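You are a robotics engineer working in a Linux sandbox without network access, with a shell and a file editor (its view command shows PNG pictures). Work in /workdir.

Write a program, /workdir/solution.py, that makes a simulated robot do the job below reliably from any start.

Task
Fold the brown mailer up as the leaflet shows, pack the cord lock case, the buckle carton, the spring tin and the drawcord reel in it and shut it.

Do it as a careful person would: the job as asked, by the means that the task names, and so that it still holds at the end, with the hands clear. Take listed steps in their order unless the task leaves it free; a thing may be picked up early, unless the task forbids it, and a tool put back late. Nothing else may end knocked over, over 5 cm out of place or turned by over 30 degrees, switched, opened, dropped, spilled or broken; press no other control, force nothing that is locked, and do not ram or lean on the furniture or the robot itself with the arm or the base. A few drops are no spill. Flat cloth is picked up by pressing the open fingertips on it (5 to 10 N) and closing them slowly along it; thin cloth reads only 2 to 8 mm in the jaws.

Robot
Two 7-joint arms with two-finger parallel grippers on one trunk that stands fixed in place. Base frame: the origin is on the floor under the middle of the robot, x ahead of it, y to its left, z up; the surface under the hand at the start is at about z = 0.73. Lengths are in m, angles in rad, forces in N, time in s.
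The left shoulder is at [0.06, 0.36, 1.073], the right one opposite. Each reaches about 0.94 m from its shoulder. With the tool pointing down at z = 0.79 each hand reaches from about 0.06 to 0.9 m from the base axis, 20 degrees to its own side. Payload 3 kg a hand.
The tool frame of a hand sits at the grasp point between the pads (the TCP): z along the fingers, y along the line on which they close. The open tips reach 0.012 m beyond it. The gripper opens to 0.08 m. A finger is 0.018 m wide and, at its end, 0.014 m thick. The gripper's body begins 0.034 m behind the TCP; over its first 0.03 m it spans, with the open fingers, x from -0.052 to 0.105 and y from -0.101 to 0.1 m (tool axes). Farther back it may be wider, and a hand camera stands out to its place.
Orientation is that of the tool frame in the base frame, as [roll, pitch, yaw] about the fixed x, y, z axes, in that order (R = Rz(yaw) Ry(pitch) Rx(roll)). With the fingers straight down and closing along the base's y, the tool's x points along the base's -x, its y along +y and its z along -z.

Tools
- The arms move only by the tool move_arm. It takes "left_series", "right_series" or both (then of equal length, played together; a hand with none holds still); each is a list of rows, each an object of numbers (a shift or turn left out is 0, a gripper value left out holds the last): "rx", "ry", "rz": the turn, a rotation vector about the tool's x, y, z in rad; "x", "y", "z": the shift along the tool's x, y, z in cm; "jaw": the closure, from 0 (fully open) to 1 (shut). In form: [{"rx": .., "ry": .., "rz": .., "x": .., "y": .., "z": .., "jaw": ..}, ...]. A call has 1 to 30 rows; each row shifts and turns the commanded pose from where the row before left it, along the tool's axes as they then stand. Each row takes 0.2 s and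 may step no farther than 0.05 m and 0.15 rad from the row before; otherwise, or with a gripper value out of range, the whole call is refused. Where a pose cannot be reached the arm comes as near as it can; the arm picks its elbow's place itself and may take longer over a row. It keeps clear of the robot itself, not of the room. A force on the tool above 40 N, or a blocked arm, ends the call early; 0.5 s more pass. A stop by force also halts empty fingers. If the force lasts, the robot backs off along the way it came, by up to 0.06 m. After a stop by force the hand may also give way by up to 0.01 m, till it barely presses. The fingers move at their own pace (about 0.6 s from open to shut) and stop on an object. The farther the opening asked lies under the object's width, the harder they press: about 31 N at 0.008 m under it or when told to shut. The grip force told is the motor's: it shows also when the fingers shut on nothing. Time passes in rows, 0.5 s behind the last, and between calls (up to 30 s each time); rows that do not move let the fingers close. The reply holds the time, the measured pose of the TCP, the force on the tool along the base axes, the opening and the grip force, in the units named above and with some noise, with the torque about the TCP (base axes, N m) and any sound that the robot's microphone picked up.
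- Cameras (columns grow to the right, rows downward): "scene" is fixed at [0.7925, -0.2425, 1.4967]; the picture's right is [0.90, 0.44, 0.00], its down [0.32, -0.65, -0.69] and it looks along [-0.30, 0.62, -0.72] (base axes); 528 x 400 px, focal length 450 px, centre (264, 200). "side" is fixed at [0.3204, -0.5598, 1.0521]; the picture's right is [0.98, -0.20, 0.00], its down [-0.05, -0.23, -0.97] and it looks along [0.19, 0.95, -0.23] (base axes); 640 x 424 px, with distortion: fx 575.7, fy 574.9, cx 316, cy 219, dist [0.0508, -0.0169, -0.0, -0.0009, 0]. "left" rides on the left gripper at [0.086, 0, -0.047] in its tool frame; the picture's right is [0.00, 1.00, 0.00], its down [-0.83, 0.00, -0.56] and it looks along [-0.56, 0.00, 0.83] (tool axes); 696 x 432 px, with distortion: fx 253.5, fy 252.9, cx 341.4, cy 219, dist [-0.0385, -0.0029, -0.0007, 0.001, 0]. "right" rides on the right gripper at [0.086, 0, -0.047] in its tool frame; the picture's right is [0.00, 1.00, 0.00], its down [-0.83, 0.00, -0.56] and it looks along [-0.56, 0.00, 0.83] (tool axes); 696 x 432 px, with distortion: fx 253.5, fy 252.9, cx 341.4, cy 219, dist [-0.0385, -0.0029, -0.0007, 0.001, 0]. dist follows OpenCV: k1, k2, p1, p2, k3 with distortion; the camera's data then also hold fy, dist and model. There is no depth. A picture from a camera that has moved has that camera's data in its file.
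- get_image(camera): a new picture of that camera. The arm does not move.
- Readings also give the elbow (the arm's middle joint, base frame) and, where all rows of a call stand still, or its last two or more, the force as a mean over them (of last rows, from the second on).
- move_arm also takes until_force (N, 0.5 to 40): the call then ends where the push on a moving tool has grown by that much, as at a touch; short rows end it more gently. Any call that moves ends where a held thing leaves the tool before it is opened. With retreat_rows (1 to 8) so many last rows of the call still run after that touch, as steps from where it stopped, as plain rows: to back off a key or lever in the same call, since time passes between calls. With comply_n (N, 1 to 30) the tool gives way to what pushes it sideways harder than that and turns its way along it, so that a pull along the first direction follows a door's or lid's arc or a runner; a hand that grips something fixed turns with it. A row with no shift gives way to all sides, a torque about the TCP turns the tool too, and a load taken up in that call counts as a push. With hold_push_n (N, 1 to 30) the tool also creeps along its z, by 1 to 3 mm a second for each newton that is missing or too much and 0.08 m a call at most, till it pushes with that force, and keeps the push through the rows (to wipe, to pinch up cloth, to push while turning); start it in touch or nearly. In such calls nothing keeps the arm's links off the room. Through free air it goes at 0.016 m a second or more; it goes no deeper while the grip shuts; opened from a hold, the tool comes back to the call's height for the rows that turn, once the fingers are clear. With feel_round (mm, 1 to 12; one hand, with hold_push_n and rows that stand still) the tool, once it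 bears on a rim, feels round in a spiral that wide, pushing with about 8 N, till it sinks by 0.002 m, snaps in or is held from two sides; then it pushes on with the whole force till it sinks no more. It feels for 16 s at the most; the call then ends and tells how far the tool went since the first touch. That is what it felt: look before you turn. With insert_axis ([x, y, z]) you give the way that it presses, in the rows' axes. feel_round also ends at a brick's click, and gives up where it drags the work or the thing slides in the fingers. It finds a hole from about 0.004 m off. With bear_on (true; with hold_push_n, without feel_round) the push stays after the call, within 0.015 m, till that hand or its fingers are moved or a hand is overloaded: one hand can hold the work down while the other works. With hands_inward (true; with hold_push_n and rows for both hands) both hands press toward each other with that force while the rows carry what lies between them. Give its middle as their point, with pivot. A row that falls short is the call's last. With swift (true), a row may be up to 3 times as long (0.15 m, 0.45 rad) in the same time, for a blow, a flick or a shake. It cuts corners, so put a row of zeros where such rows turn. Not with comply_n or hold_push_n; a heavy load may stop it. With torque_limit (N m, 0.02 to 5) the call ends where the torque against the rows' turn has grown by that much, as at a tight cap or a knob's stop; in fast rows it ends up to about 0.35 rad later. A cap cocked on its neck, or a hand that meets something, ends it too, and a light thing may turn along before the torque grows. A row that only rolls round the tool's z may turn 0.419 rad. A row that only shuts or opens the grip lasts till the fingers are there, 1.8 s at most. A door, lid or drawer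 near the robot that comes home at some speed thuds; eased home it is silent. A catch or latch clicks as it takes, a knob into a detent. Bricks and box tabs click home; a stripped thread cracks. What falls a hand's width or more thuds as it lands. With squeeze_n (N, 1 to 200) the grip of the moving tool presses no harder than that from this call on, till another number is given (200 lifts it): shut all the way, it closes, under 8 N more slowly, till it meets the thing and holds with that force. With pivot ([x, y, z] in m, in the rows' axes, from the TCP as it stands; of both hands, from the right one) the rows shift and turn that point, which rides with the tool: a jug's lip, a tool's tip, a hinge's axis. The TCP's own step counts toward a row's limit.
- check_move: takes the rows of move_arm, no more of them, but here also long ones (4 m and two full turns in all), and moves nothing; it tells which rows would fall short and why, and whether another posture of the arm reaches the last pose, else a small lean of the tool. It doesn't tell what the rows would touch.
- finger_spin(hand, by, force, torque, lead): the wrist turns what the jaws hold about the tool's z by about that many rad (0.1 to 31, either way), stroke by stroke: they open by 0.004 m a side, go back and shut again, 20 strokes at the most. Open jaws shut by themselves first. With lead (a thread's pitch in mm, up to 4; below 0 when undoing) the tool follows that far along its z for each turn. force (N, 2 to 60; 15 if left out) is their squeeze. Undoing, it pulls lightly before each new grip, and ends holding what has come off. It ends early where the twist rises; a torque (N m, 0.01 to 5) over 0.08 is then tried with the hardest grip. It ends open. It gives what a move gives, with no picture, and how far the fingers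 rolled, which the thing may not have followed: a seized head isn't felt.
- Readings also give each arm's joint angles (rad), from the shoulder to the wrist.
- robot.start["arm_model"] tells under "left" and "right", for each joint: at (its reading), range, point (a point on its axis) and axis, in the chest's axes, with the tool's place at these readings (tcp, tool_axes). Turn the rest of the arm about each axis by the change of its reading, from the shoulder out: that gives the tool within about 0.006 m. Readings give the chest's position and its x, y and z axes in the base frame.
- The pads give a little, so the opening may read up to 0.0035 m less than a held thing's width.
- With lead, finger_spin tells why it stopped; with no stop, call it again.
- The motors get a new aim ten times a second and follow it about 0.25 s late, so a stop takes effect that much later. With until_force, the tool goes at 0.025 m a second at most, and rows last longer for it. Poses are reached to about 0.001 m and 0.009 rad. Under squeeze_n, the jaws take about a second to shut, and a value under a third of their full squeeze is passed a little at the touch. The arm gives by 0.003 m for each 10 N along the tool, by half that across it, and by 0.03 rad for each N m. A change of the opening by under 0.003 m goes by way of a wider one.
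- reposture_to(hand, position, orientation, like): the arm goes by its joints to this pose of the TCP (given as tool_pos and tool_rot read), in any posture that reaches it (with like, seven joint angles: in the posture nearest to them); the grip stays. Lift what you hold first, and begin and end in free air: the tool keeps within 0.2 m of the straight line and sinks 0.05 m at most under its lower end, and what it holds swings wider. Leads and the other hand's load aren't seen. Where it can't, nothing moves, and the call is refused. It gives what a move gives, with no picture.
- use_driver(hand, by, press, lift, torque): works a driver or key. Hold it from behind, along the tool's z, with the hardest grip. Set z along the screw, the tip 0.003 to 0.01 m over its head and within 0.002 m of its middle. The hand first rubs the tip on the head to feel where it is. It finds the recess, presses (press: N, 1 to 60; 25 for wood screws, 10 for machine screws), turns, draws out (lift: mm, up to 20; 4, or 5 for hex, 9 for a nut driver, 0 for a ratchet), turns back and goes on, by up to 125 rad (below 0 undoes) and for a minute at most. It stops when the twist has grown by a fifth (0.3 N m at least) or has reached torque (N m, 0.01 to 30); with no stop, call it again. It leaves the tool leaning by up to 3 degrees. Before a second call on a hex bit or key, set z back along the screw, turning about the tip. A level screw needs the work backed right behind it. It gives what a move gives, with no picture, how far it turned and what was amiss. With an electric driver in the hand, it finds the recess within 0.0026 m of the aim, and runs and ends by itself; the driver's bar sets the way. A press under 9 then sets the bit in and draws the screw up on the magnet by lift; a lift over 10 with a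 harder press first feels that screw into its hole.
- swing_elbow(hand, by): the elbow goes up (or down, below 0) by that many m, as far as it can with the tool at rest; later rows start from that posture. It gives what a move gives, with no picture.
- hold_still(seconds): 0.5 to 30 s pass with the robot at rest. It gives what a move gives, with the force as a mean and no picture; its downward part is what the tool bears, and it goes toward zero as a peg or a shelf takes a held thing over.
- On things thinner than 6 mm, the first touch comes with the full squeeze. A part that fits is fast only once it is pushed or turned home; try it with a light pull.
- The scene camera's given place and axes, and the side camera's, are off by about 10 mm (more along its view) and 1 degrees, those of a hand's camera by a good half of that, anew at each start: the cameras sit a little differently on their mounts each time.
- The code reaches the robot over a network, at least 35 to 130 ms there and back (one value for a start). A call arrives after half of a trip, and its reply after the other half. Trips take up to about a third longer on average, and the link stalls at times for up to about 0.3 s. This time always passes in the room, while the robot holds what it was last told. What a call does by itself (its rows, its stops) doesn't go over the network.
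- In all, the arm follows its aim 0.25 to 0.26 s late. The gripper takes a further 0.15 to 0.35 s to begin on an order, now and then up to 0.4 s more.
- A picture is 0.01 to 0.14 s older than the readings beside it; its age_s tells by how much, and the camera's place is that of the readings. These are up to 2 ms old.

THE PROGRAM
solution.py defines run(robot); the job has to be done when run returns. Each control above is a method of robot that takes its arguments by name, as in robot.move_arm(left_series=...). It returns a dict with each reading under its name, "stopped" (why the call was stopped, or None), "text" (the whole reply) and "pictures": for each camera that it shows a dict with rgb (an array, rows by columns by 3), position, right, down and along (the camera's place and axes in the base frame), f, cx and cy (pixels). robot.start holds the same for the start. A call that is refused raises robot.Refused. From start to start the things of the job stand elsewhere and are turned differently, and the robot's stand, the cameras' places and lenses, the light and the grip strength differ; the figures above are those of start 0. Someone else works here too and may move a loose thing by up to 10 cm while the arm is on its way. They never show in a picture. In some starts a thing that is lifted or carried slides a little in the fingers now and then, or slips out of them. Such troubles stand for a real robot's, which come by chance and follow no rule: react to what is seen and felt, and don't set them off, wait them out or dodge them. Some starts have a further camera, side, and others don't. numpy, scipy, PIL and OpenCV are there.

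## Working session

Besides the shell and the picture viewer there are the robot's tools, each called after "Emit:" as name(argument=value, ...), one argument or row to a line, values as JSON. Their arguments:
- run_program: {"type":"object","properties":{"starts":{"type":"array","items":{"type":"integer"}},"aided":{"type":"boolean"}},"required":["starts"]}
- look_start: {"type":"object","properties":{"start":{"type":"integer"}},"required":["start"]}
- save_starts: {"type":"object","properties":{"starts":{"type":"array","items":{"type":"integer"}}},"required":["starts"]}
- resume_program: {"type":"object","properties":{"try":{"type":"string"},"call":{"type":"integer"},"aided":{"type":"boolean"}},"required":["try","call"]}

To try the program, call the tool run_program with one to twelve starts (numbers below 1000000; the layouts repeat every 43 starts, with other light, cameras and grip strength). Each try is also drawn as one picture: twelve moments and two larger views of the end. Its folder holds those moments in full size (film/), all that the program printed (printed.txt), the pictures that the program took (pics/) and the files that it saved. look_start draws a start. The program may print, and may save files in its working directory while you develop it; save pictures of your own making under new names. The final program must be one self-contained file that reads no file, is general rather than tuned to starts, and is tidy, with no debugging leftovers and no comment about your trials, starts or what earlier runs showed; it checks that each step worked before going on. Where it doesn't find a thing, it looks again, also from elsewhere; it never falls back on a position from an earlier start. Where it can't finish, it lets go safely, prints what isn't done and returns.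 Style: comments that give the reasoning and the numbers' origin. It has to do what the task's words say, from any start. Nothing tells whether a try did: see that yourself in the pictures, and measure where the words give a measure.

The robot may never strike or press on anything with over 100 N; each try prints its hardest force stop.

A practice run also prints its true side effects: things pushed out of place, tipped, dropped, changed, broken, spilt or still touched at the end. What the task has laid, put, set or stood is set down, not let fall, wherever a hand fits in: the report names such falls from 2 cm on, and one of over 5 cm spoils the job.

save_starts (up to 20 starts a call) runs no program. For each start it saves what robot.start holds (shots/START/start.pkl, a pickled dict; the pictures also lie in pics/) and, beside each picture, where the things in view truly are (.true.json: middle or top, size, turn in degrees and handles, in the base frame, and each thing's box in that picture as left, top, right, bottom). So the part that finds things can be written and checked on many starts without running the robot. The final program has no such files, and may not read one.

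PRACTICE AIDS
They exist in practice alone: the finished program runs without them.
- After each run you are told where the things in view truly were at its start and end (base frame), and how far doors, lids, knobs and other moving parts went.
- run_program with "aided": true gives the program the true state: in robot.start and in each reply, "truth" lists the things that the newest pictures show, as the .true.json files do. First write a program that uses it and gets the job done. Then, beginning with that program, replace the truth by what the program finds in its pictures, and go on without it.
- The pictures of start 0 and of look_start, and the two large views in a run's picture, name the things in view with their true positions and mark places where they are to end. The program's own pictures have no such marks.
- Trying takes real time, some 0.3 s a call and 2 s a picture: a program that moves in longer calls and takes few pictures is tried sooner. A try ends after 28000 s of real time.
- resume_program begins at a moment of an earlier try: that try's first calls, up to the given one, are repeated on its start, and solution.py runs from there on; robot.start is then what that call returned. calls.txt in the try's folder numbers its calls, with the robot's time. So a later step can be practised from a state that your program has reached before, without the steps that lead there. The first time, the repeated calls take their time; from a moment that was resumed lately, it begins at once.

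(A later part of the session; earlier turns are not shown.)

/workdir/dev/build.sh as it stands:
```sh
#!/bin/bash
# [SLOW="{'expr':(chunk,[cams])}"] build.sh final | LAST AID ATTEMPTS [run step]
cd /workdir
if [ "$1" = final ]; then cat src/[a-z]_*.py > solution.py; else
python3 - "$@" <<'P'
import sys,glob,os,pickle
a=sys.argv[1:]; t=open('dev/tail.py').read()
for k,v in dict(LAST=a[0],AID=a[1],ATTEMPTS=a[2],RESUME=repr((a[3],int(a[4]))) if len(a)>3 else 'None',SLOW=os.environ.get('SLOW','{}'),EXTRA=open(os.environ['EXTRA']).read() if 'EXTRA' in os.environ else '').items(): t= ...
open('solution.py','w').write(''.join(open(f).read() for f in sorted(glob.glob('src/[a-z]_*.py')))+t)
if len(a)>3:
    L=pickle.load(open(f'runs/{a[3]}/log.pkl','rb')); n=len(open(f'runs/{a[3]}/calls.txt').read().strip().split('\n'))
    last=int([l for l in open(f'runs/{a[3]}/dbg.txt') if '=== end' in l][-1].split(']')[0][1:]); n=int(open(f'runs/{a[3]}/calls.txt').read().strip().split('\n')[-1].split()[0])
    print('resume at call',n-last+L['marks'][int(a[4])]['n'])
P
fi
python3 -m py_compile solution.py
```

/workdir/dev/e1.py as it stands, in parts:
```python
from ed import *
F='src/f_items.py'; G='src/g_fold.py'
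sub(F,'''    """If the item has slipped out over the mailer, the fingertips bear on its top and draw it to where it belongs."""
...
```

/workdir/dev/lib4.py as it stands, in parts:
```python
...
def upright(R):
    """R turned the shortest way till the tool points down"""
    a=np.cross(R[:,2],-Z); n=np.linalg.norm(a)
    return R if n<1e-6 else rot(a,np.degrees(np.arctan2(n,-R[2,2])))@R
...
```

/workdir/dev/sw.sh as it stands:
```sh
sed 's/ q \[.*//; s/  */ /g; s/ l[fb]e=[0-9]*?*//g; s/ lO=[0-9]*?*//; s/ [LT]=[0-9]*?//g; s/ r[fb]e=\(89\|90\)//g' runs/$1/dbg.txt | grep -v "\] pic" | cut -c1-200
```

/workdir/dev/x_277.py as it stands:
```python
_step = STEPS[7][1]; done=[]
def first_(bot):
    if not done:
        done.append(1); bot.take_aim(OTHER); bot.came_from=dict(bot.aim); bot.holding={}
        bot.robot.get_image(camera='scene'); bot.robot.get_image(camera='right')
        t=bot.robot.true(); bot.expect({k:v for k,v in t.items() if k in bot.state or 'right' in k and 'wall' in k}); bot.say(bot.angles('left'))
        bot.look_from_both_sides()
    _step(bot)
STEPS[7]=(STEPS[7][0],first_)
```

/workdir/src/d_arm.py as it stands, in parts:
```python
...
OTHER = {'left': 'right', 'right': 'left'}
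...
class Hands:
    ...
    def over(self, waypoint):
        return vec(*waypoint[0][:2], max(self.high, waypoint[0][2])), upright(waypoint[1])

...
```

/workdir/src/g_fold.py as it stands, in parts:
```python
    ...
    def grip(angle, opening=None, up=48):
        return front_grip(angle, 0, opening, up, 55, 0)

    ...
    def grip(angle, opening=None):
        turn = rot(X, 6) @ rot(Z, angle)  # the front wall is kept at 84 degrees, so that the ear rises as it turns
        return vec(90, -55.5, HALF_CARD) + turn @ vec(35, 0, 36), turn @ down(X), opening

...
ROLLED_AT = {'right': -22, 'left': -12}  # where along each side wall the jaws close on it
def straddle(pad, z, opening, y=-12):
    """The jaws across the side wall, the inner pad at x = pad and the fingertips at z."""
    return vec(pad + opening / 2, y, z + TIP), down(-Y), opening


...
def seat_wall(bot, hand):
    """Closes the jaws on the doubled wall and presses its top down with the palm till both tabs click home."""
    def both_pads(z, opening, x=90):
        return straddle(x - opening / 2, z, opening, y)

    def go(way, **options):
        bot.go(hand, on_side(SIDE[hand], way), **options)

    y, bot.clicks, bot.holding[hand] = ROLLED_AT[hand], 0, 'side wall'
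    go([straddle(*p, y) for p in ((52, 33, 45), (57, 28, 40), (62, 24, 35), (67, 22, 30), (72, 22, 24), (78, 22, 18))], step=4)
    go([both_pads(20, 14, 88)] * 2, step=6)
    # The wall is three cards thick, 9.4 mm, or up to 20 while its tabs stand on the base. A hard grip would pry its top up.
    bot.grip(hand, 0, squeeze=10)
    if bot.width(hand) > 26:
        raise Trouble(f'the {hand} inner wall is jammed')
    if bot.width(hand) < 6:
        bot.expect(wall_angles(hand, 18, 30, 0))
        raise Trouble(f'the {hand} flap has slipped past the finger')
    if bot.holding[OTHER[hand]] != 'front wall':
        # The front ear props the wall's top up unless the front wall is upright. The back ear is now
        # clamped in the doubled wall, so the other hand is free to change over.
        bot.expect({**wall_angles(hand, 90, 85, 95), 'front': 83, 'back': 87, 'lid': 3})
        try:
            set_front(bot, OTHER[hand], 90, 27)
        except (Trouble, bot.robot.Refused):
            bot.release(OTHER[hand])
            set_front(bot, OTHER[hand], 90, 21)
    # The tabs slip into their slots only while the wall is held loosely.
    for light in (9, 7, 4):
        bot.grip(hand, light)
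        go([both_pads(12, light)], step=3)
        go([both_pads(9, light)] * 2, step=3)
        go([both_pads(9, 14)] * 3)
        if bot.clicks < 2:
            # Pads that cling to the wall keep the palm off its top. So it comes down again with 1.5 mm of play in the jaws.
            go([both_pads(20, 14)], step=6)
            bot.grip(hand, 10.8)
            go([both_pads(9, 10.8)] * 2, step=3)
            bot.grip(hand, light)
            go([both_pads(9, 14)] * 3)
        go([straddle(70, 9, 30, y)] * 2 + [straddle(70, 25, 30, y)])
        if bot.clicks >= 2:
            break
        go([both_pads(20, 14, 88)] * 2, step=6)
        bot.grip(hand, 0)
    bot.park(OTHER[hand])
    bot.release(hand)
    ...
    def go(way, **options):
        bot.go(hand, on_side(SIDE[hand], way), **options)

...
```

```bash
cd /workdir; bash dev/sw.sh 104_start277 | tail -22 | cut -c1-160; grep -n get_image runs/101_start279/calls.txt | cut -d: -f2 | awk '{printf "%s ", $1}' | cut -d' ' -f40-
```

```text
[52] seat_wall:2024 r [ 88 -22 32] e [ 0.1 -0.4 0.2] F [ 3.1 -0.2 -0.6] w 8.5 | rO=90 rP=60 rI=120 B=91? F=89 M(-2,-3,2) y1 t0
[53] seat_wall:2009 r [ 88 -22 32] e [ 0.1 -0.7 0.2] F [ 1.7 -0.1 0.2] w 8.6 | rO=90 rP=60 rI=120 B=91? F=89 M(-2,-3,1) y1 t0
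[54] seat_wall:2010 r [ 90 -22 24] e [-1.9 -0.6 8.1] F [ 1.3 -6.2 18.1] w 8.6 | rO=90 rP=60 rI=119 B=91? F=89 M(-2,-3,1) y1 t0
[55] seat_wall:2011 r [ 90 -22 21] e [-2.1 -0.1 9.3] F [ 2.4 -6.6 21.5] w 8.9 | rO=90 rP=61 rI=119 B=91? F=89 M(-2,-3,1) y1 t0
[56] seat_wall:2012 r [ 90 -22 21] e [-2.2 -0.2 9.5] F [-1.1 0.6 0.2] w 14.2 | rO=90 rP=60 rI=116 B=91? F=89 M(-2,-3,1) y1 t0
[57] seat_wall:2015 r [ 90 -22 32] e [ 0. -0.8 -1. ] F [-2. -0.3 -0.6] w 14.2 | rO=90 rP=62 rI=117 B=91? F=89 M(-2,-3,2) y1 t0
[58] seat_wall:2016 r [ 90 -22 32] e [-0.4 -0.7 0.2] F [-4.4 -0.3 -0.1] w 11.7 | rO=90 rP=62 rI=118 B=91? F=89 M(-2,-3,1) y1 t0
[59] seat_wall:2017 r [ 90 -22 21] e [-1.3 -0.3 7.7] F [ 2.2 -5.5 17.9] w 11.8 | rO=90 rP=68 rI=110 B=91? F=89 M(-2,-3,1) y1 t0
[60] seat_wall:2018 r [ 90 -22 21] e [-1.6 -0.2 7.7] F [ 0.9 -3.7 17. ] w 9.4 | rO=90 rP=70 rI=111 B=91? F=89 M(-2,-3,1) y1 t0
[61] seat_wall:2019 r [ 90 -22 21] e [-2.2 0.1 8.2] F [-1.5 0.9 0.4] w 14.6 | rO=90 rP=66 rI=109 B=91? F=89 M(-2,-3,1) y1 t0
[62] seat_wall:2020 r [ 85 -22 37] e [ 0. -0.6 -0.6] F [-1. 0.3 0. ] w 30.5 | rO=89 rP=57 rI=102 B=91? F=89 M(-2,-3,1) y1 t0
[63] seat_wall:2023 r [ 88 -22 32] e [ 0.2 -0.5 -0.1] F [ 0.6 -0.8 -0.9] w 13.7 | rO=90 rP=59 rI=118 B=91? F=89 M(-2,-3,1) y1 t0
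[64] seat_wall:2024 r [ 88 -22 32] e [ 0.1 -0.6 -0.1] F [-1.1 1.1 -0.7] w 8.9 | rO=90 rP=60 rI=120 B=91? F=89 M(-2,-3,1) y1 t0
[65] release:1076 l [-95 -56 116] e [-0.5 0.3 -0.1] F [ 0.3 0.4 -1.3] w 50.5 | rO=90 rP=60 rI=120 B=82 F=89 M(-0,3,2) y-1 t0
[66] swing:935 l [429 223 299] e [ 0.7 -0.8 -0.4] F [0.6 0. 0.5] w 50.5 | rO=90 rP=60 rI=120 B=82 F=89 L=10 T=9 M(486,128,2) y-91 t0
[67] swing l cost 0.2 [-0.4 -0.8 0. 2.2 0. 1.7 -0.4] 
[68] release:1076 r [ 88 -22 107] e [ 0.3 -0.4 -1.3] F [-0.2 -0. 0.1] w 79.9 | rO=51 rP=38 rbe=76 rI=72 rfe=72 B=76 F=71 L=10 T=9 M(2,-3,1) y-0 t0
[69] seat_wall:2027 r [ 88 -22 299] e [ 0.3 -0.7 -0.4] F [ 0.3 -0.5 0.8] w 79.9 | rO=51 rP=38 rbe=76 rI=72 rfe=72 B=76? F=71 L=10 T=9 M(2,-3,1) y-0 t0
[70] LOOK r 0.77 err(1.5,1.6) 0.4 F89(+18) lO16(+8) rO51(+0) rP60(+22) rI51(-20)
rolling in the right wall: the right outer wall stands at 51 degrees
Not done: rolling in the right wall
[70] === end t=658 real 90 rO=51 rP=38 rbe=76 rI=72 rfe=72 B=76? F=71 L=10 T=9 M(485,124,1) y-91 t0
252 255 265 266 269 277 278 280 282 284 287 294 295 298 305 306 309 316 317 320 327 328 331 338 339 342 349 350 353 
```

```bash
cd /workdir; bash dev/sw.sh 104_start277 | grep "seat_wall:201[78]" | cut -c1-140; python3 - <<'P'
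def rep(f,a,b):
    t=open(f).read(); assert t.count(a)==1,(f,a); open(f,'w').write(t.replace(a,b))
rep('src/g_fold.py',"""            # Pads that cling to the wall keep the palm off its top. So it comes down again with 1.5 mm of play in the jaws.
""","""            # If the inner crease has taken most of the bend, the top stands up like a roof, and it takes some 30 N
            # to flatten it. With 1.5 mm of play in the jaws, all of the push goes through the palm.
""")
rep('src/g_fold.py',"go([both_pads(9, 10.8)] * 2, step=3)","go([both_pads(deep, 10.8)] * 6, step=2)")
rep('src/g_fold.py',"""            bot.grip(hand, light)
            go([both_pads(9, 14)] * 3)
""","""            bot.grip(hand, light)
            go([both_pads(12, light)] + [both_pads(12, 14)] * 3)
""")
rep('src/g_fold.py',"for light in (9, 7, 4):","for light, deep in ((9, 4), (7, 2), (4, 1)):")
P
EXTRA=dev/x_277.py dev/build.sh 7 0 1 102_start277 7
```

```text
[35] seat_wall:2017 r [ 90 -22 21] e [-2. -0.3 7.6] F [ 2.2 -6.4 18.9] w 10.8 | rO=90 rP=69 rI=110 B=91? F=89 M(-2,-3,1) y1 t0
[36] seat_wall:2018 r [ 90 -22 21] e [-2.1 -0.2 7.6] F [ 0.8 -2.5 18.2] w 10.0 | rO=90 rP=69 rI=110 B=91? F=89 M(-2,-3,1) y1 t0
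[47] seat_wall:2017 r [ 90 -22 21] e [-1.4 0.6 7.7] F [ 0.2 -4.1 17.6] w 11.5 | rO=90 rP=67 rI=111 B=91? F=89 M(-1,-3,1) y1 t0
[48] seat_wall:2018 r [ 90 -22 21] e [-1.3 0.6 7.6] F [-0.4 -3.5 18.2] w 9.6 | rO=90 rP=69 rI=111 B=91? F=89 M(-1,-3,1) y1 t0
[59] seat_wall:2017 r [ 90 -22 21] e [-1.3 -0.3 7.7] F [ 2.2 -5.5 17.9] w 11.8 | rO=90 rP=68 rI=110 B=91? F=89 M(-2,-3,1) y1 t0
[60] seat_wall:2018 r [ 90 -22 21] e [-1.6 -0.2 7.7] F [ 0.9 -3.7 17. ] w 9.4 | rO=90 rP=70 rI=111 B=91? F=89 M(-2,-3,1) y1 t0
resume at call 240
```

Emit:
resume_program(
  try="101_start277",
  call=292,
  aided=true,
)

```text
start 277: the program ran to its end; ended at 660 s after 70 calls; force stops 0; side effects: none; picture: runs/105_start277/film.png
truly, at the start (base frame, m): brown mailer middle [0.561, 0.145, 0.731], turned -144.0 degrees; cord lock case middle [0.465, 0.301, 0.741], turned 65.0 degrees; brown mailer inside top [0.563, 0.142, 0.733], turned -144.0 degrees; buckle carton middle [0.482, 0.435, 0.74], turned -161.0 degrees; spring tin middle [0.508, 0.574, 0.74], turned 131.0 degrees; drawcord reel middle [0.777, 0.516, 0.74], turned -62.0 degrees; brown mailer right outer wall middle [0.461, 0.074, 0.731], turned to -0.0 degrees (shut 90.0, open 0.0); brown mailer right wall top middle [0.435, 0.055, 0.731], turned to 0.0 degrees (shut 90.0, open 0.0); brown mailer right back ear middle [0.517, 0.011, 0.731], turned to 0.0 degrees (shut 90.0, open 0.0); brown mailer right inner wall middle [0.409, 0.036, 0.731], turned to 0.0 degrees (shut 90.0, open 0.0); brown mailer right front ear middle [0.42, 0.146, 0.731], turned to -0.0 degrees (shut 90.0, open 0.0); brown mailer back wall middle [0.61, 0.076, 0.731], turned to -0.0 degrees (shut 90.0, open 0.0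); brown mailer front wall middle [0.512, 0.214, 0.731], turned to 0.0 degrees (shut 90.0, open 0.0); brown mailer right lid wing middle [0.575, -0.052, 0.731], turned to 0.0 degrees (shut 90.0, open 0.0); brown mailer lid middle [0.659, 0.009, 0.731], turned to -0.0 degrees (shut 90.0, open 0.0); liner ring middle [0.525, -0.165, 0.75], turned -90.0 degrees
truly, at the end (base frame, m): brown mailer middle [0.485, 0.123, 0.731], turned -91.0 degrees; cord lock case middle [0.601, 0.406, 0.741], turned 0.0 degrees; brown mailer inside top [0.489, 0.123, 0.733], turned -91.0 degrees; buckle carton middle [0.482, 0.451, 0.74], turned 167.0 degrees; spring tin middle [0.508, 0.574, 0.74], turned 131.0 degrees; drawcord reel middle [0.777, 0.516, 0.74], turned -62.0 degrees; brown mailer tuck flap middle [0.558, 0.123, 0.921], turned to 10.6 degrees (shut 90.0, open 0.0); brown mailer right lid wing middle [0.557, 0.019, 0.843], turned to -1.3 degrees (shut 90.0, open 0.0); brown mailer lid middle [0.558, 0.123, 0.842], turned to 9.7 degrees (shut 90.0, open 0.0); brown mailer right inner wall middle [0.484, 0.02, 0.793], turned to 71.9 degrees (shut 90.0, open 0.0); brown mailer right wall top middle [0.484, -0.006, 0.78], turned to 37.9 degrees (shut 90.0, open 0.0); brown mailer right front ear middle [0.442, 0.027, 0.765], turned to 72.1 degrees (shut 90.0, open 0.0); brown mailer right back ear middle [0.523, 0.027, 0.764], turned to 76.1 degrees (shut 90.0, open 0.0); brown mailer right outer wall middle [0.484, 0.012, 0.754], turned to 51.0 degrees (shut 90.0, open 0.0); brown mailer left lid wing middle [0.56, 0.226, 0.843], turned to -1.2 degrees (shut 90.0, open 0.0); brown mailer front wall middle [0.42, 0.124, 0.759], turned to 70.9 degrees (shut 90.0, open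 0.0)
truly, parts that move: brown mailer right outer wall turns from 90 (shut) to 0 (open) degrees: -0 at the start, -0 to 90.5 on the way, 51 at the end; brown mailer right wall top turns from 90 (shut) to 0 (open) degrees: 0 at the start, 0 to 69.5 on the way, 37.9 at the end; brown mailer right back ear turns from 90 (shut) to 0 (open) degrees: 0 at the start, 0 to 90.3 on the way, 76.1 at the end; brown mailer right inner wall turns from 90 (shut) to 0 (open) degrees: 0 at the start, 0 to 121.9 on the way, 71.9 at the end; brown mailer right front ear turns from 90 (shut) to 0 (open) degrees: -0 at the start, -0 to 90.1 on the way, 72.1 at the end; brown mailer back wall turns from 90 (shut) to 0 (open) degrees: -0 at the start, -0 to 91 on the way, 76.6 at the end; brown mailer front wall turns from 90 (shut) to 0 (open) degrees: 0 at the start, 0 to 89.9 on the way, 70.9 at the end; brown mailer right lid wing turns from 90 (shut) to 0 (open) degrees: 0 at the start, -5.3 to 0.4 on the way, -1.3 at the end
[70] === end t=660 real 89 rO=51 rP=38 rbe=76 rI=72 rfe=72 B
```

```bash
cd /workdir; bash dev/sw.sh 105_start277 | grep -E "seat_wall:20(1[89]|20)|NOTE|STOP|rolling|=== end" | cut -c1-140
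```

```text
[0] === 7 rolling in the right wall t=0 real 0
[35] seat_wall:2018 r [ 90 -22 16] e [-1.8 -0.3 12.6] F [ 2.3 -9.1 27.9] w 10.7 | rO=90 rP=69 rI=109 B=91? F=89 M(-1,-2,1) y1 t0
[36] seat_wall:2019 r [ 90 -22 16] e [-1.8 -0.2 12.6] F [ 2.5 -7.2 28.5] w 10.4 | rO=90 rP=69 rI=109 B=91? F=89 M(-1,-2,1) y1 t0
[37] seat_wall:2020 r [ 90 -22 24] e [-1.3 -0.1 4.8] F [-0.8 -3.5 8.9] w 13.7 | rO=90 rP=69 rI=109 B=91? F=89 M(-1,-2,1) y1 t0
[47] seat_wall:2018 r [ 90 -22 14] e [-2.2 0.3 14.6] F [ 3.9 -7.6 31.9] w 10.7 | rO=90 rP=69 rI=109 B=91? F=89 M(-1,-2,1) y1 t0
[48] seat_wall:2019 r [ 90 -22 14] e [-2.1 0.4 14.6] F [ 5.5 -7.9 32. ] w 9.9 | rO=90 rP=69 rI=109 B=91? F=89 M(-1,-2,1) y1 t0
[49] seat_wall:2020 r [ 90 -22 24] e [-0.6 0.5 4.7] F [-0.9 -1.5 9.7] w 14.2 | rO=90 rP=70 rI=109 B=91? F=89 M(-1,-2,1) y1 t0
[59] seat_wall:2018 r [ 90 -22 13] e [-1.7 0.1 15.3] F [ 6.9 -8.4 34.5] w 11.2 | rO=90 rP=69 rI=110 B=91? F=89 M(-1,-3,1) y1 t0
[60] seat_wall:2019 r [ 90 -22 13] e [-1.8 0.2 15.4] F [ 6.7 -10.8 35.8] w 9.6 | rO=90 rP=69 rI=110 B=91? F=89 M(-1,-2,1) y1 t0
[61] seat_wall:2020 r [ 90 -22 24] e [-1.2 0.3 4.6] F [-2.4 -0.5 8.8] w 14.7 | rO=90 rP=69 rI=107 B=91? F=89 M(-1,-2,1) y1 t0
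rolling in the right wall: the right outer wall stands at 54 degrees
Not done: rolling in the right wall
[70] === end t=660 real 89 rO=51 rP=38 rbe=76 rI=72 rfe=72 B=77? F=71 L=10 T=11 M(485,123,1) y-91 t0
```

```bash
cd /workdir; cp bak/src_101/g_fold.py src/; python3 - <<'P'
def rep(f,a,b):
    t=open(f).read(); assert t.count(a)==1,(f,a); open(f,'w').write(t.replace(a,b))
f='src/g_fold.py'
rep(f,"""    # The tabs slip into their slots only while the wall is held loosely.
    for light in (9, 7, 4):
        bot.grip(hand, light)
        go([both_pads(12, light)], step=3)
        go([both_pads(9, light)] * 2, step=3)
        go([both_pads(9, 14)] * 3)
        go([straddle(70, 9, 30, y)] * 2 + [straddle(70, 25, 30, y)])
        if bot.clicks >= 2:
            break
        go([both_pads(20, 14, 88)] * 2, step=6)
        bot.grip(hand, 0)
""","""    if bot.clicks < 2:
        press_home(9, 7, 4)
""")
rep(f,"""    y, bot.clicks, bot.holding[hand] = ROLLED_AT[hand], 0, 'side wall'
""","""    def press_home(*openings):
        \"\"\"The tabs slip into their slots only while the wall is held loosely.\"\"\"
        for light in openings:
            bot.grip(hand, light)
            go([both_pads(12, light)], step=3)
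            go([both_pads(9, light)] * 2, step=3)
            go([both_pads(9, 14)] * 3)
            go([straddle(70, 9, 30, y)] * 2 + [straddle(70, 25, 30, y)])
            if bot.clicks >= 2:
                return True
            go([both_pads(20, 14, 88)] * 2, step=6)
            bot.grip(hand, 0)
        return False

    y, bot.clicks, bot.holding[hand] = ROLLED_AT[hand], 0, 'side wall'
""")
rep(f,"""    if bot.holding[OTHER[hand]] != 'front wall':
        # The front ear props the wall's top up unless the front wall is upright. The back ear is now
        # clamped in the doubled wall, so the other hand is free to change over.
""","""    # An ear props the wall's top up unless its own wall is upright. A hand that bears on the far ears holds both so.
    home = bot.holding[OTHER[hand]] == 'ears' and press_home(9, 11)
    if not home and bot.holding[OTHER[hand]] != 'front wall':
        # The back ear is now caught in the doubled wall, so the other hand is free to change over.
""")
rep(f,"""    if bot.clicks < 2:
        press_home(9, 7, 4)
""","""    if not home:
        press_home(9, 7, 4)
""")
P
EXTRA=dev/x_277.py dev/build.sh 7 0 1 102_start277 7
```

```text
resume at call 240
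```

Emit:
resume_program(
  try="101_start277",
  call=292,
  aided=true,
)

```text
start 277: the program ran to its end; ended at 654 s after 70 calls; force stops 1, the hardest at 40 N; side effects: none; picture: runs/106_start277/film.png
truly, at the start (base frame, m): brown mailer middle [0.561, 0.145, 0.731], turned -144.0 degrees; cord lock case middle [0.465, 0.301, 0.741], turned 65.0 degrees; brown mailer inside top [0.563, 0.142, 0.733], turned -144.0 degrees; buckle carton middle [0.482, 0.435, 0.74], turned -161.0 degrees; spring tin middle [0.508, 0.574, 0.74], turned 131.0 degrees; drawcord reel middle [0.777, 0.516, 0.74], turned -62.0 degrees; brown mailer right outer wall middle [0.461, 0.074, 0.731], turned to -0.0 degrees (shut 90.0, open 0.0); brown mailer right wall top middle [0.435, 0.055, 0.731], turned to 0.0 degrees (shut 90.0, open 0.0); brown mailer right back ear middle [0.517, 0.011, 0.731], turned to 0.0 degrees (shut 90.0, open 0.0); brown mailer right inner wall middle [0.409, 0.036, 0.731], turned to 0.0 degrees (shut 90.0, open 0.0); brown mailer right front ear middle [0.42, 0.146, 0.731], turned to -0.0 degrees (shut 90.0, open 0.0); brown mailer back wall middle [0.61, 0.076, 0.731], turned to -0.0 degrees (shut 90.0, open 0.0); brown mailer front wall middle [0.512, 0.214, 0.731], turned to 0.0 degrees (shut 90.0, open 0.0); brown mailer right lid wing middle [0.575, -0.052, 0.731], turned to 0.0 degrees (shut 90.0, open 0.0); brown mailer lid middle [0.659, 0.009, 0.731], turned to -0.0 degrees (shut 90.0, open 0.0); liner ring middle [0.525, -0.165, 0.75], turned -90.0 degrees
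truly, at the end (base frame, m): brown mailer middle [0.484, 0.123, 0.731], turned -91.0 degrees; cord lock case middle [0.601, 0.406, 0.741], turned 0.0 degrees; brown mailer inside top [0.488, 0.123, 0.733], turned -91.0 degrees; buckle carton middle [0.482, 0.451, 0.74], turned 167.0 degrees; spring tin middle [0.508, 0.574, 0.74], turned 131.0 degrees; drawcord reel middle [0.777, 0.516, 0.74], turned -62.0 degrees; brown mailer tuck flap middle [0.553, 0.121, 0.921], turned to 10.4 degrees (shut 90.0, open 0.0); brown mailer right lid wing middle [0.553, 0.018, 0.843], turned to -0.6 degrees (shut 90.0, open 0.0); brown mailer lid middle [0.555, 0.121, 0.842], turned to 11.2 degrees (shut 90.0, open 0.0); brown mailer right inner wall middle [0.482, 0.02, 0.793], turned to 71.9 degrees (shut 90.0, open 0.0); brown mailer right wall top middle [0.482, -0.007, 0.78], turned to 38.3 degrees (shut 90.0, open 0.0); brown mailer right front ear middle [0.44, 0.026, 0.765], turned to 72.2 degrees (shut 90.0, open 0.0); brown mailer right back ear middle [0.521, 0.026, 0.764], turned to 76.3 degrees (shut 90.0, open 0.0); brown mailer right outer wall middle [0.482, 0.011, 0.754], turned to 50.9 degrees (shut 90.0, open 0.0); brown mailer left lid wing middle [0.557, 0.225, 0.843], turned to -1.3 degrees (shut 90.0, open 0.0); brown mailer front wall middle [0.42, 0.124, 0.759], turned to 71.2 degrees (shut 90.0, open 0.0)
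truly, parts that move: brown mailer right outer wall turns from 90 (shut) to 0 (open) degrees: -0 at the start, -0 to 90.5 on the way, 50.9 at the end; brown mailer right wall top turns from 90 (shut) to 0 (open) degrees: 0 at the start, 0 to 70.5 on the way, 38.3 at the end; brown mailer right back ear turns from 90 (shut) to 0 (open) degrees: 0 at the start, 0 to 90 on the way, 76.3 at the end; brown mailer right inner wall turns from 90 (shut) to 0 (open) degrees: 0 at the start, 0 to 121.5 on the way, 71.9 at the end; brown mailer right front ear turns from 90 (shut) to 0 (open) degrees: -0 at the start, -0 to 90 on the way, 72.2 at the end; brown mailer back wall turns from 90 (shut) to 0 (open) degrees: -0 at the start, -0 to 90.3 on the way, 76.9 at the end; brown mailer front wall turns from 90 (shut) to 0 (open) degrees: 0 at the start, 0 to 90.1 on the way, 71.2 at the end; brown mailer right lid wing turns from 90 (shut) to 0 (open) degrees: 0 at the start, -5.3 to 0.4 on the way, -0.6 at the end
[70] === end t=654 real 83 rO=51 rP=38 rbe=76 rI=72 rfe=72 B
```

```bash
cd /workdir; bash dev/sw.sh 106_start277 | grep -E "press_home|NOTE|STOP|rolling|=== end" | cut -c1-140 | head -18
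```

```text
[0] === 7 rolling in the right wall t=0 real 0
[21] press_home:1991 r [ 88 -22 32] e [ 0.5 -0.1 0.9] F [ 1.9 0. -0.1] w 9.9 | rO=90 rP=59 rI=119 B=78? F=72? rW=-5? M(-2,-5,2) y1 t0
[22] press_home:1992 r [ 90 -22 24] e [-1.5 0.3 5.4] F [ 1.8 -2.6 10. ] w 10.0 | rO=90 rP=63 rI=116 B=78? F=72? rW=-5? M(-2,-5,1) y1 t0
[23] press_home:1993 r [ 90 -22 21] e [-1.9 0.3 7.6] F [ 1.7 -1.3 13.6] w 10.5 | rO=90 rP=69 rI=109 B=78? F=72? rW=-5? M(-2,-5,1) y1 t0
[24] press_home:1994 r [ 90 -22 21] e [-2.2 0.7 7.9] F [-1.5 0.7 0.8] w 14.4 | rO=90 rP=69 rI=107 B=78? F=72? rW=-5? M(-2,-5,1) y-0 t0
[25] press_home:1995 r [ 85 -22 37] e [ 0.1 -0.5 0.1] F [-1. -0. -0.3] w 30.3 | rO=90 rP=69 rI=90 B=78? F=72? rW=-5? M(-2,-5,1) y1 t0
[26] press_home:1998 r [ 88 -22 32] e [-0.1 -0.1 0.6] F [-1.7 -0.5 0.9] w 13.7 | rO=90 rP=69 rI=106 B=78? F=72? rW=-5? M(-2,-5,1) y1 t0
[27] press_home:1999 r [ 88 -22 32] e [ 0.9 -0.2 -0.4] F [2.4 0.3 1.3] w 9.0 | rO=90 rP=69 rI=111 B=78? F=72? rW=-5? M(-2,-5,1) y1 t0
[28] press_home:1991 r [ 88 -22 32] e [-0.1 0. 0.1] F [-0.8 -0.5 0.2] w 11.4 | rO=90 rP=69 rI=108 B=78? F=72? rW=-5? M(-2,-5,2) y1 t0
[29] press_home:1992 r [ 90 -22 24] e [-1.4 0.5 4.8] F [ 0.2 -3.6 11.7] w 11.3 | rO=90 rP=70 rI=109 B=78? F=72? rW=-5? M(-2,-5,1) y1 t0
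[30] press_home:1993 r [ 90 -22 21] e [-1.5 0.6 7.7] F [ 1. -3. 18.2] w 11.3 | rO=90 rP=70 rI=109 B=78? F=72? rW=-5? M(-2,-5,1) y1 t0
[31] press_home:1994 r [ 90 -22 21] e [-1.3 1. 7.9] F [-0.3 -1.3 3.2] w 14.4 | rO=90 rP=70 rI=109 B=78? F=72? rW=-5? M(-2,-5,1) y1 t0
[32] press_home:1995 r [ 85 -22 37] e [ 0.8 -0.6 -0.1] F [-1.3 0.3 -0.1] w 30.4 | rO=90 rP=69 rI=110 B=78? F=72? rW=-5? M(-2,-5,1) y1 t0
[33] press_home:1998 r [ 88 -22 32] e [0.4 0.5 0.1] F [-0. 0.3 -1. ] w 14.4 | rO=90 rP=69 rI=107 B=78? F=72? rW=-5? M(-2,-5,2) y1 t0
[34] press_home:1999 r [ 88 -22 32] e [0.8 0.4 0.2] F [ 0.2 0.2 -0.2] w 8.9 | rO=90 rP=69 rI=111 B=78? F=72? rW=-5? M(-2,-5,2) y1 t0
[39] STOP stopped in row 5 (left hand): the force on the tool passed its limit at 40 N (the readings are from after the stop); the commanded
[44] press_home:1991 r [ 88 -22 32] e [ 0. -0.4 0.4] F [ 0.1 0.3 -0.3] w 9.2 | rO=90 rP=61 rI=118 B=86? F=90 M(-2,-5,1) y1 t0
[45] press_home:1992 r [ 90 -22 24] e [-1.7 0.4 5.3] F [-2.8 -0.6 10.4] w 9.3 | rO=90 rP=65 rI=115 B=86? F=90 M(-2,-5,1) y1 t0
```

```bash
cd /workdir; ls; ls bak | tail -20; diff -r bak/src_101 src; cat dev/build.sh
```

```text
__pycache__
bak
dev
pics
runs
shots
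solution.py
src
start0
solution_095.py
solution_101.py
src_058
src_060
src_062
src_063
src_064
src_065
src_066
src_070
src_071
src_074
src_075
src_076
src_078_mirror
src_088
src_089
src_094
src_101
diff -r bak/src_101/e_bot.py src/e_bot.py
46a47
>         self.baulked = []  # grasps at which the fingers met something on their way down
diff -r bak/src_101/f_items.py src/f_items.py
45a46
>     baulked = sum(np.linalg.norm(p - place) < 12 and abs(R[:, 1] @ turn[:, 1]) > cos(20) for place, turn in bot.baulked)
51c52
<     return min(margin, 5 + np.maximum(x - 9, y - grasp[1] / 2 - 21.5).min())
---
>     return min(margin, 5 + np.maximum(x - 9, y - grasp[1] / 2 - 21.5).min()) - 15 * baulked
140a142
>     bot.baulked.append(bot.to_base('left', low))
141a144
>     bot.baulked.clear()
252c255
<     if max(grasp_margin(bot, name, grasp) for grasp in plain_grasps(name)) >= 3:
---
>     if max(grasp_margin(bot, name, grasp) for grasp in plain_grasps(name)) >= 6:
diff -r bak/src_101/g_fold.py src/g_fold.py
487a488,501
>     def press_home(*openings):
>         """The tabs slip into their slots only while the wall is held loosely."""
>         for light in openings:
>             bot.grip(hand, light)
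>             go([both_pads(12, light)], step=3)
>             go([both_pads(9, light)] * 2, step=3)
>             go([both_pads(9, 14)] * 3)
>             go([straddle(70, 9, 30, y)] * 2 + [straddle(70, 25, 30, y)])
>             if bot.clicks >= 2:
>                 return True
>             go([both_pads(20, 14, 88)] * 2, step=6)
>             bot.grip(hand, 0)
>         return False
> 
498,500c512,515
<     if bot.holding[OTHER[hand]] != 'front wall':
<         # The front ear props the wall's top up unless the front wall is upright. The back ear is now
<         # clamped in the doubled wall, so the other hand is free to change over.
---
>     # An ear props the wall's top up unless its own wall is upright. A hand that bears on the far ears holds both so.
>     home = bot.holding[OTHER[hand]] == 'ears' and press_home(9, 11)
>     if not home and bot.holding[OTHER[hand]] != 'front wall':
>         # The back ear is now caught in the doubled wall, so the other hand is free to change over.
507,517c522,523
<     # The tabs slip into their slots only while the wall is held loosely.
<     for light in (9, 7, 4):
<         bot.grip(hand, light)
<         go([both_pads(12, light)], step=3)
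<         go([both_pads(9, light)] * 2, step=3)
<         go([both_pads(9, 14)] * 3)
<         go([straddle(70, 9, 30, y)] * 2 + [straddle(70, 25, 30, y)])
<         if bot.clicks >= 2:
<             break
<         go([both_pads(20, 14, 88)] * 2, step=6)
<         bot.grip(hand, 0)
---
>     if not home:
>         press_home(9, 7, 4)
#!/bin/bash
# [SLOW="{'expr':(chunk,[cams])}"] build.sh final | LAST AID ATTEMPTS [run step]
cd /workdir
if [ "$1" = final ]; then cat src/[a-z]_*.py > solution.py; else
python3 - "$@" <<'P'
import sys,glob,os,pickle
a=sys.argv[1:]; t=open('dev/tail.py').read()
for k,v in dict(LAST=a[0],AID=a[1],ATTEMPTS=a[2],RESUME=repr((a[3],int(a[4]))) if len(a)>3 else 'None',SLOW=os.environ.get('SLOW','{}'),EXTRA=open(os.environ['EXTRA']).read() if 'EXTRA' in os.environ else '').items(): t=t.replace(f'__{k}__',v)
open('solution.py','w').write(''.join(open(f).read() for f in sorted(glob.glob('src/[a-z]_*.py')))+t)
if len(a)>3:
    L=pickle.load(open(f'runs/{a[3]}/log.pkl','rb')); n=len(open(f'runs/{a[3]}/calls.txt').read().strip().split('\n'))
    last=int([l for l in open(f'runs/{a[3]}/dbg.txt') if '=== end' in l][-1].split(']')[0][1:]); n=int(open(f'runs/{a[3]}/calls.txt').read().strip().split('\n')[-1].split()[0])
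    print('resume at call',n-last+L['marks'][int(a[4])]['n'])
P
fi
python3 -m py_compile solution.py
```

```bash
cd /workdir; cp bak/src_101/g_fold.py src/; dev/build.sh final; wc -l solution.py; sed -n 25,160p src/f_items.py
```

```text
2321 solution.py


def outline_of(name, item):
    length, width, _ = ITEMS[name]
    angles = np.arange(0, 360, 15)
    ring = np.column_stack([cos(angles), sin(angles), 0 * angles])
    ring = ring if is_round(name) else ring / np.abs(ring).max(1, keepdims=True)
    return (ring * vec(length, width, 0) / 2) @ rot(Z, item['yaw']).T + vec(item['x'], item['y'], TABLE + 20)


def surroundings(bot, name):
    """Points on the other items and on the mailer."""
    return np.vstack([outline_of(other, place) for other, place in bot.items.items() if other != name]
                     + [in_room(EDGE_POINTS, bot.state)])


def grasp_margin(bot, name, grasp):
    """How much room the hand has on its way down to this grasp: from the wall, the leaflet, the mailer, the other
    items and the end of its reach (the wrist, 215 mm behind the TCP, gets 790 mm from the shoulder)."""
    p, R = grasp_pose(bot.items[name], grasp, GRASP_HEIGHT)
    body = some(hand_balls(p + np.outer((0, 35, 70, 105), Z), R[None]), 0, FINGERS)
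    baulked = sum(np.linalg.norm(p - place) < 12 and abs(R[:, 1] @ turn[:, 1]) > cos(20) for place, turn in bot.baulked)
    around = surroundings(bot, name)
    margin = min(bot.room.clearance(body).min(), gap(body, (around, vec(0))).min(),
                 765 - np.hypot(*(p - 215 * R[:, 2] - bot.arm['left'].points[0])[:2]))
    x, y, _ = np.abs((around - p) @ upright(R)).T
    # The fingers stand 8 mm off the item and are 13.5 mm thick; 5 mm from them is as good as 10 from a wall.
    return min(margin, 5 + np.maximum(x - 9, y - grasp[1] / 2 - 21.5).min()) - 15 * baulked


def plain_grasps(name):
    """Upright, across the length: the way the item goes into the mailer."""
    return [(down(rot(Z, turn) @ Y), ITEMS[name][0]) for turn in range(0, 360, 30 if is_round(name) else 180)]


def awkward_grasps(name):
    """Also across the width, askew (the jaws turn the item straight) and leaning."""
    length, width, _ = ITEMS[name]
    turns = range(0, 360, 15) if is_round(name) else [t + d for t in range(0, 360, 90) for d in (0, -15, 15)]
    return [(rot(Z, turn) @ lean(Y, tilt) @ down(Y), length if abs(cos(turn)) > 0.7 else width)
            for turn in turns for tilt in (0, -15, 15, -30, 28)]


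def lane_end(room, y):
    """How far ahead the hand can turn round: it sweeps 120 mm, at a height where the leaflet has leant back by 45."""
    return min(740, room.foot(y - vec(0, 130)).min() - 85)


def lay_flat(bot, name, low):
    """An item that has slipped out may have come down on edge. Then the jaws meet it 4 mm above where its top should
    be and square it up, their opening tells which way its faces look, and the fingers push it over."""
    R, height = low[1], ITEMS[name][2]
    over = -unit(R[:, 0] * vec(1, 1, 0))
    # With its middle 10 mm higher than was thought, it would seem that much farther from the camera.
    p = vec(*low[0][:2], height + 4 + np.abs(R[2]) @ (9, 0, TIP)) - 10 * over
    opening = bot.width('left')
    bot.go('left', [(p + 25 * Z, R), (p, R)], step=8, again=0, until_force=15)
    bot.grip('left', 0, squeeze=7)
    width = bot.width('left')
    bot.grip('left', opening)
    if width < 10:
        bot.go('left', [moved(low, z=20)])
        return
    # It is pushed away from the camera, which has seen its print, or else to the side with more room.
    if width < height + 8:
        over = max((R[:, 1], -R[:, 1]), key=lambda way: np.linalg.norm(
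            surroundings(bot, name) - bot.to_base('left', (p + 35 * way, R))[0], axis=1).min())
    del bot.items[name]
    # It falls once it leans by 35 degrees; at this height that takes a push of 25 mm, and it may slide by 10.
    behind, beyond = p - 40 * over + 7 * Z, p + 17 * over + 7 * Z
    bot.go('left', [(p + 30 * Z, R)] + [(behind + 23 * Z, R, 0)] * 4 + [(behind, R), (beyond, R)], step=7, again=0)
    raise Trouble(f'the {name} stood on edge')


def pick(bot, name, grasps, onward):
    """Takes the item with the grasp that suits both it and the way onward(grasp); returns that grasp."""
    def way(grasp):
        item = bot.items[name]
        # The hand comes and goes by the lane between the lid and the wall.
        y = np.clip(item['y'], bot.room.wall - 260, bot.room.wall - 130)
        clear = {**item, 'x': min(item['x'], lane_end(bot.room, y)), 'y': y}
        return [at_item(bot, place, grasp, z) for place, z in
                ((clear, 150), (item, 130), (item, GRASP_HEIGHT), (item, CARRY_HEIGHT), (clear, CARRY_HEIGHT))] + onward(grasp)

    def effort(grasp):
        return max(0, 15 - grasp_margin(bot, name, grasp)) + 4 * np.linalg.norm(grasp[0][:2, 2])

    def best_grasp():
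        """Planning is slow, so it ends after the six roomiest grasps if one of them will do."""
        ranked, costs = sorted(grasps, key=effort)[:30], []
        for grasp in ranked:
            if len(costs) < 6 or min(costs) > effort(grasp) + 30:
                costs.append(effort(grasp) + bot.plan('left', way(grasp))[1])
        return ranked[np.argmin(costs)]

    bot.release('left')
    for _ in range(3):
        grasp = best_grasp()
        bot.clear_for('left', way(grasp))
        bot.swing('left', way(grasp))
        opening = min(80, grasp[1] + 16)
        bot.go('left', [(*w, opening) for w in way(grasp)[:2]])
        # A last look from close by, since someone may have moved it.
        was = bot.items[name]
        if not bot.spot(name, [bot.shot('left')], (was['x'] - 110, was['x'] + 110, was['y'] - 110, was['y'] + 110)):
            del bot.items[name]
            raise Trouble(f'the {name} is no longer there')
        item = bot.items[name]
        item['yaw'] = was['yaw'] + wrap(2 * (item['yaw'] - was['yaw'])) / 2
        if near(was, item, 15, 15):
            break
    else:
        raise Trouble(f'the {name} does not stay put')
    above, low, *lifted = way(grasp)[1:5]
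    bot.go('left', [above, moved(low, z=40)])
    if name in bot.lifted:
        lay_flat(bot, name, low)
    bot.baulked.append(bot.to_base('left', low))
    bot.go('left', [low], step=8, again=0, until_force=15)
    bot.baulked.clear()
    bot.grip('left', 0)
    if abs(bot.width('left') - grasp[1]) > 6:
        del bot.items[name]
        raise Trouble(f'the {name} is not in the jaws')
    bot.lifted.add(name)
    bot.go('left', lifted, step=18)
    return grasp


def still_held(bot, name, grasp):
    if abs(bot.width('left') - grasp[1]) > 6:
        raise Trouble(f'the {name} has slipped out')


def swept_by_blank(bot):
    """Level points that the blank passes over on its way to the place of work."""
```

```bash
cd /workdir/dev; timeout 120 python3 mock2.py 0 21 2>&1 | tail -8; cd ..; sed -n 235,300p src/f_items.py
```

```text
0 X420/490 Y124 sim 643 cpu 14 [c]   3:c11 5:c13s0.02j0.6 7:c56s0.01
21 X415/490 Y82 sim 619 cpu 11 []   3:c11 7:c41s0.00 8:g4

def fingers(x, y, z, opening=None):
    """Upright in the mailer, closing along its length; z is the fingertips' height."""
    return vec(x, y, z + TIP), down(-Y), opening


def put_in(bot, name, x, y):
    def onward(grasp):
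        # Round the lid's left wing, then over the wall (61 mm) in front of the lid.
        p, R = at_item(bot, bot.items[name], grasp, CARRY_HEIGHT)
        return [(vec(-270, np.clip(p[1], -60, 120), p[2]), R), fingers(-270, -22, 45), fingers(-160, -22, 45),
                fingers(-160, -22, 85), fingers(x, -22, 85), fingers(x, y, 66), fingers(x, y, 30), fingers(x, y, 18)]

    def take():
        bot.set_frame('left', bot.state)
        return pick(bot, name, plain_grasps(name), onward)

    bring(bot, bot.place)
    find_missing(bot, [name])
    grasp = None
    if max(grasp_margin(bot, name, grasp) for grasp in plain_grasps(name)) >= 6:
        with suppress(OutOfReach):
            grasp = take()
    if grasp is None:
        shift_item(bot, name, swept_by_blank(bot))
        grasp = take()
    way = onward(grasp)
    del bot.items[name]
    bot.go('left', way[:-2], step=35)
    # The hand's body clears the walls by 3 mm with the fingertips at 18; the item is then 4 mm above the base.
    bot.go('left', way[-2:], step=9, again=0)
    still_held(bot, name, grasp)
    bot.grip('left', grasp[1] + 6)
    bot.packed.append(name)


def fallen_in(shot, state, bare):
    """The x, y and yaw in the mailer of whatever hides the part of its floor that should be bare, or None."""
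    xs, ys = np.arange(-78, bare[0]), np.arange(-46, bare[1])
    grid = np.stack(np.broadcast_arrays(xs[:, None], ys, 24), 2) @ rot(Z, state['yaw']).T + vec(state['x'], state['y'], TABLE)
    patch = np.uint8(sample(shot.brown, shot.pixels(grid)) < 0.5)
    for operation, size in ((cv2.MORPH_CLOSE, 11), (cv2.MORPH_OPEN, 15)):
        patch = cv2.morphologyEx(patch, operation, np.ones((size, size)), borderValue=0)
    if patch.sum() < 450:  # a third of the smallest item's top
        return None
    (column, row), _, angle = cv2.minAreaRect(cv2.findNonZero(patch))
    return xs[0] + row, ys[0] + column, wrap(-4 * angle) / 4


def draw_into_place(bot, name):
    """If the item has slipped out over the mailer, it may lie in the next one's way or lean on a wall. The
    fingertips bear on its top and draw it to where it belongs; another look tells whether it has followed."""
    goal, bare, _ = PACKING[name]
    for attempt in range(3):
        bot.approach('left', [fingers(-20, -30, bot.high)])
        lying = fallen_in(bot.shot('left'), bot.state, bare)
        if lying is None:
            return
        x, y, yaw = lying
        # The hand's body has to keep off the lid, which lets it turn by 20 degrees.
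        yaw = 0 if is_round(name) else np.clip(yaw, -20, 20)
        if attempt and np.hypot(x - goal[0], y - goal[1]) < 7 and abs(yaw) < 8:
            break
        x, y, top = np.clip(x, -62, 62), np.clip(y, -40, -4), 2 * HALF_CARD + ITEMS[name][2]
        way = [(vec(x, y, z + TIP), rot(Z, yaw) @ down(-Y), 6) for z in (90, 50, top)]
        bot.go('left', way[:2])
```

```bash
cd /workdir; rm -rf bak/src_107; cp -r src bak/src_107; cp solution.py bak/solution_107.py; grep -n -i -E "truth|pickle|open\(|debug|dbg|trial|start [0-9]|imwrite" solution.py; python3 -m pyflakes solution.py 2>&1 | head
```

```text
308:                    trial = changed(state, key, change)
309:                    score = overlap(shots, trial)
311:                        state, best, climbing = trial, score, True
329:        def outward(trial):
330:            points = in_room(EDGE_POINTS, trial)
python3.13: No module named pyflakes
```

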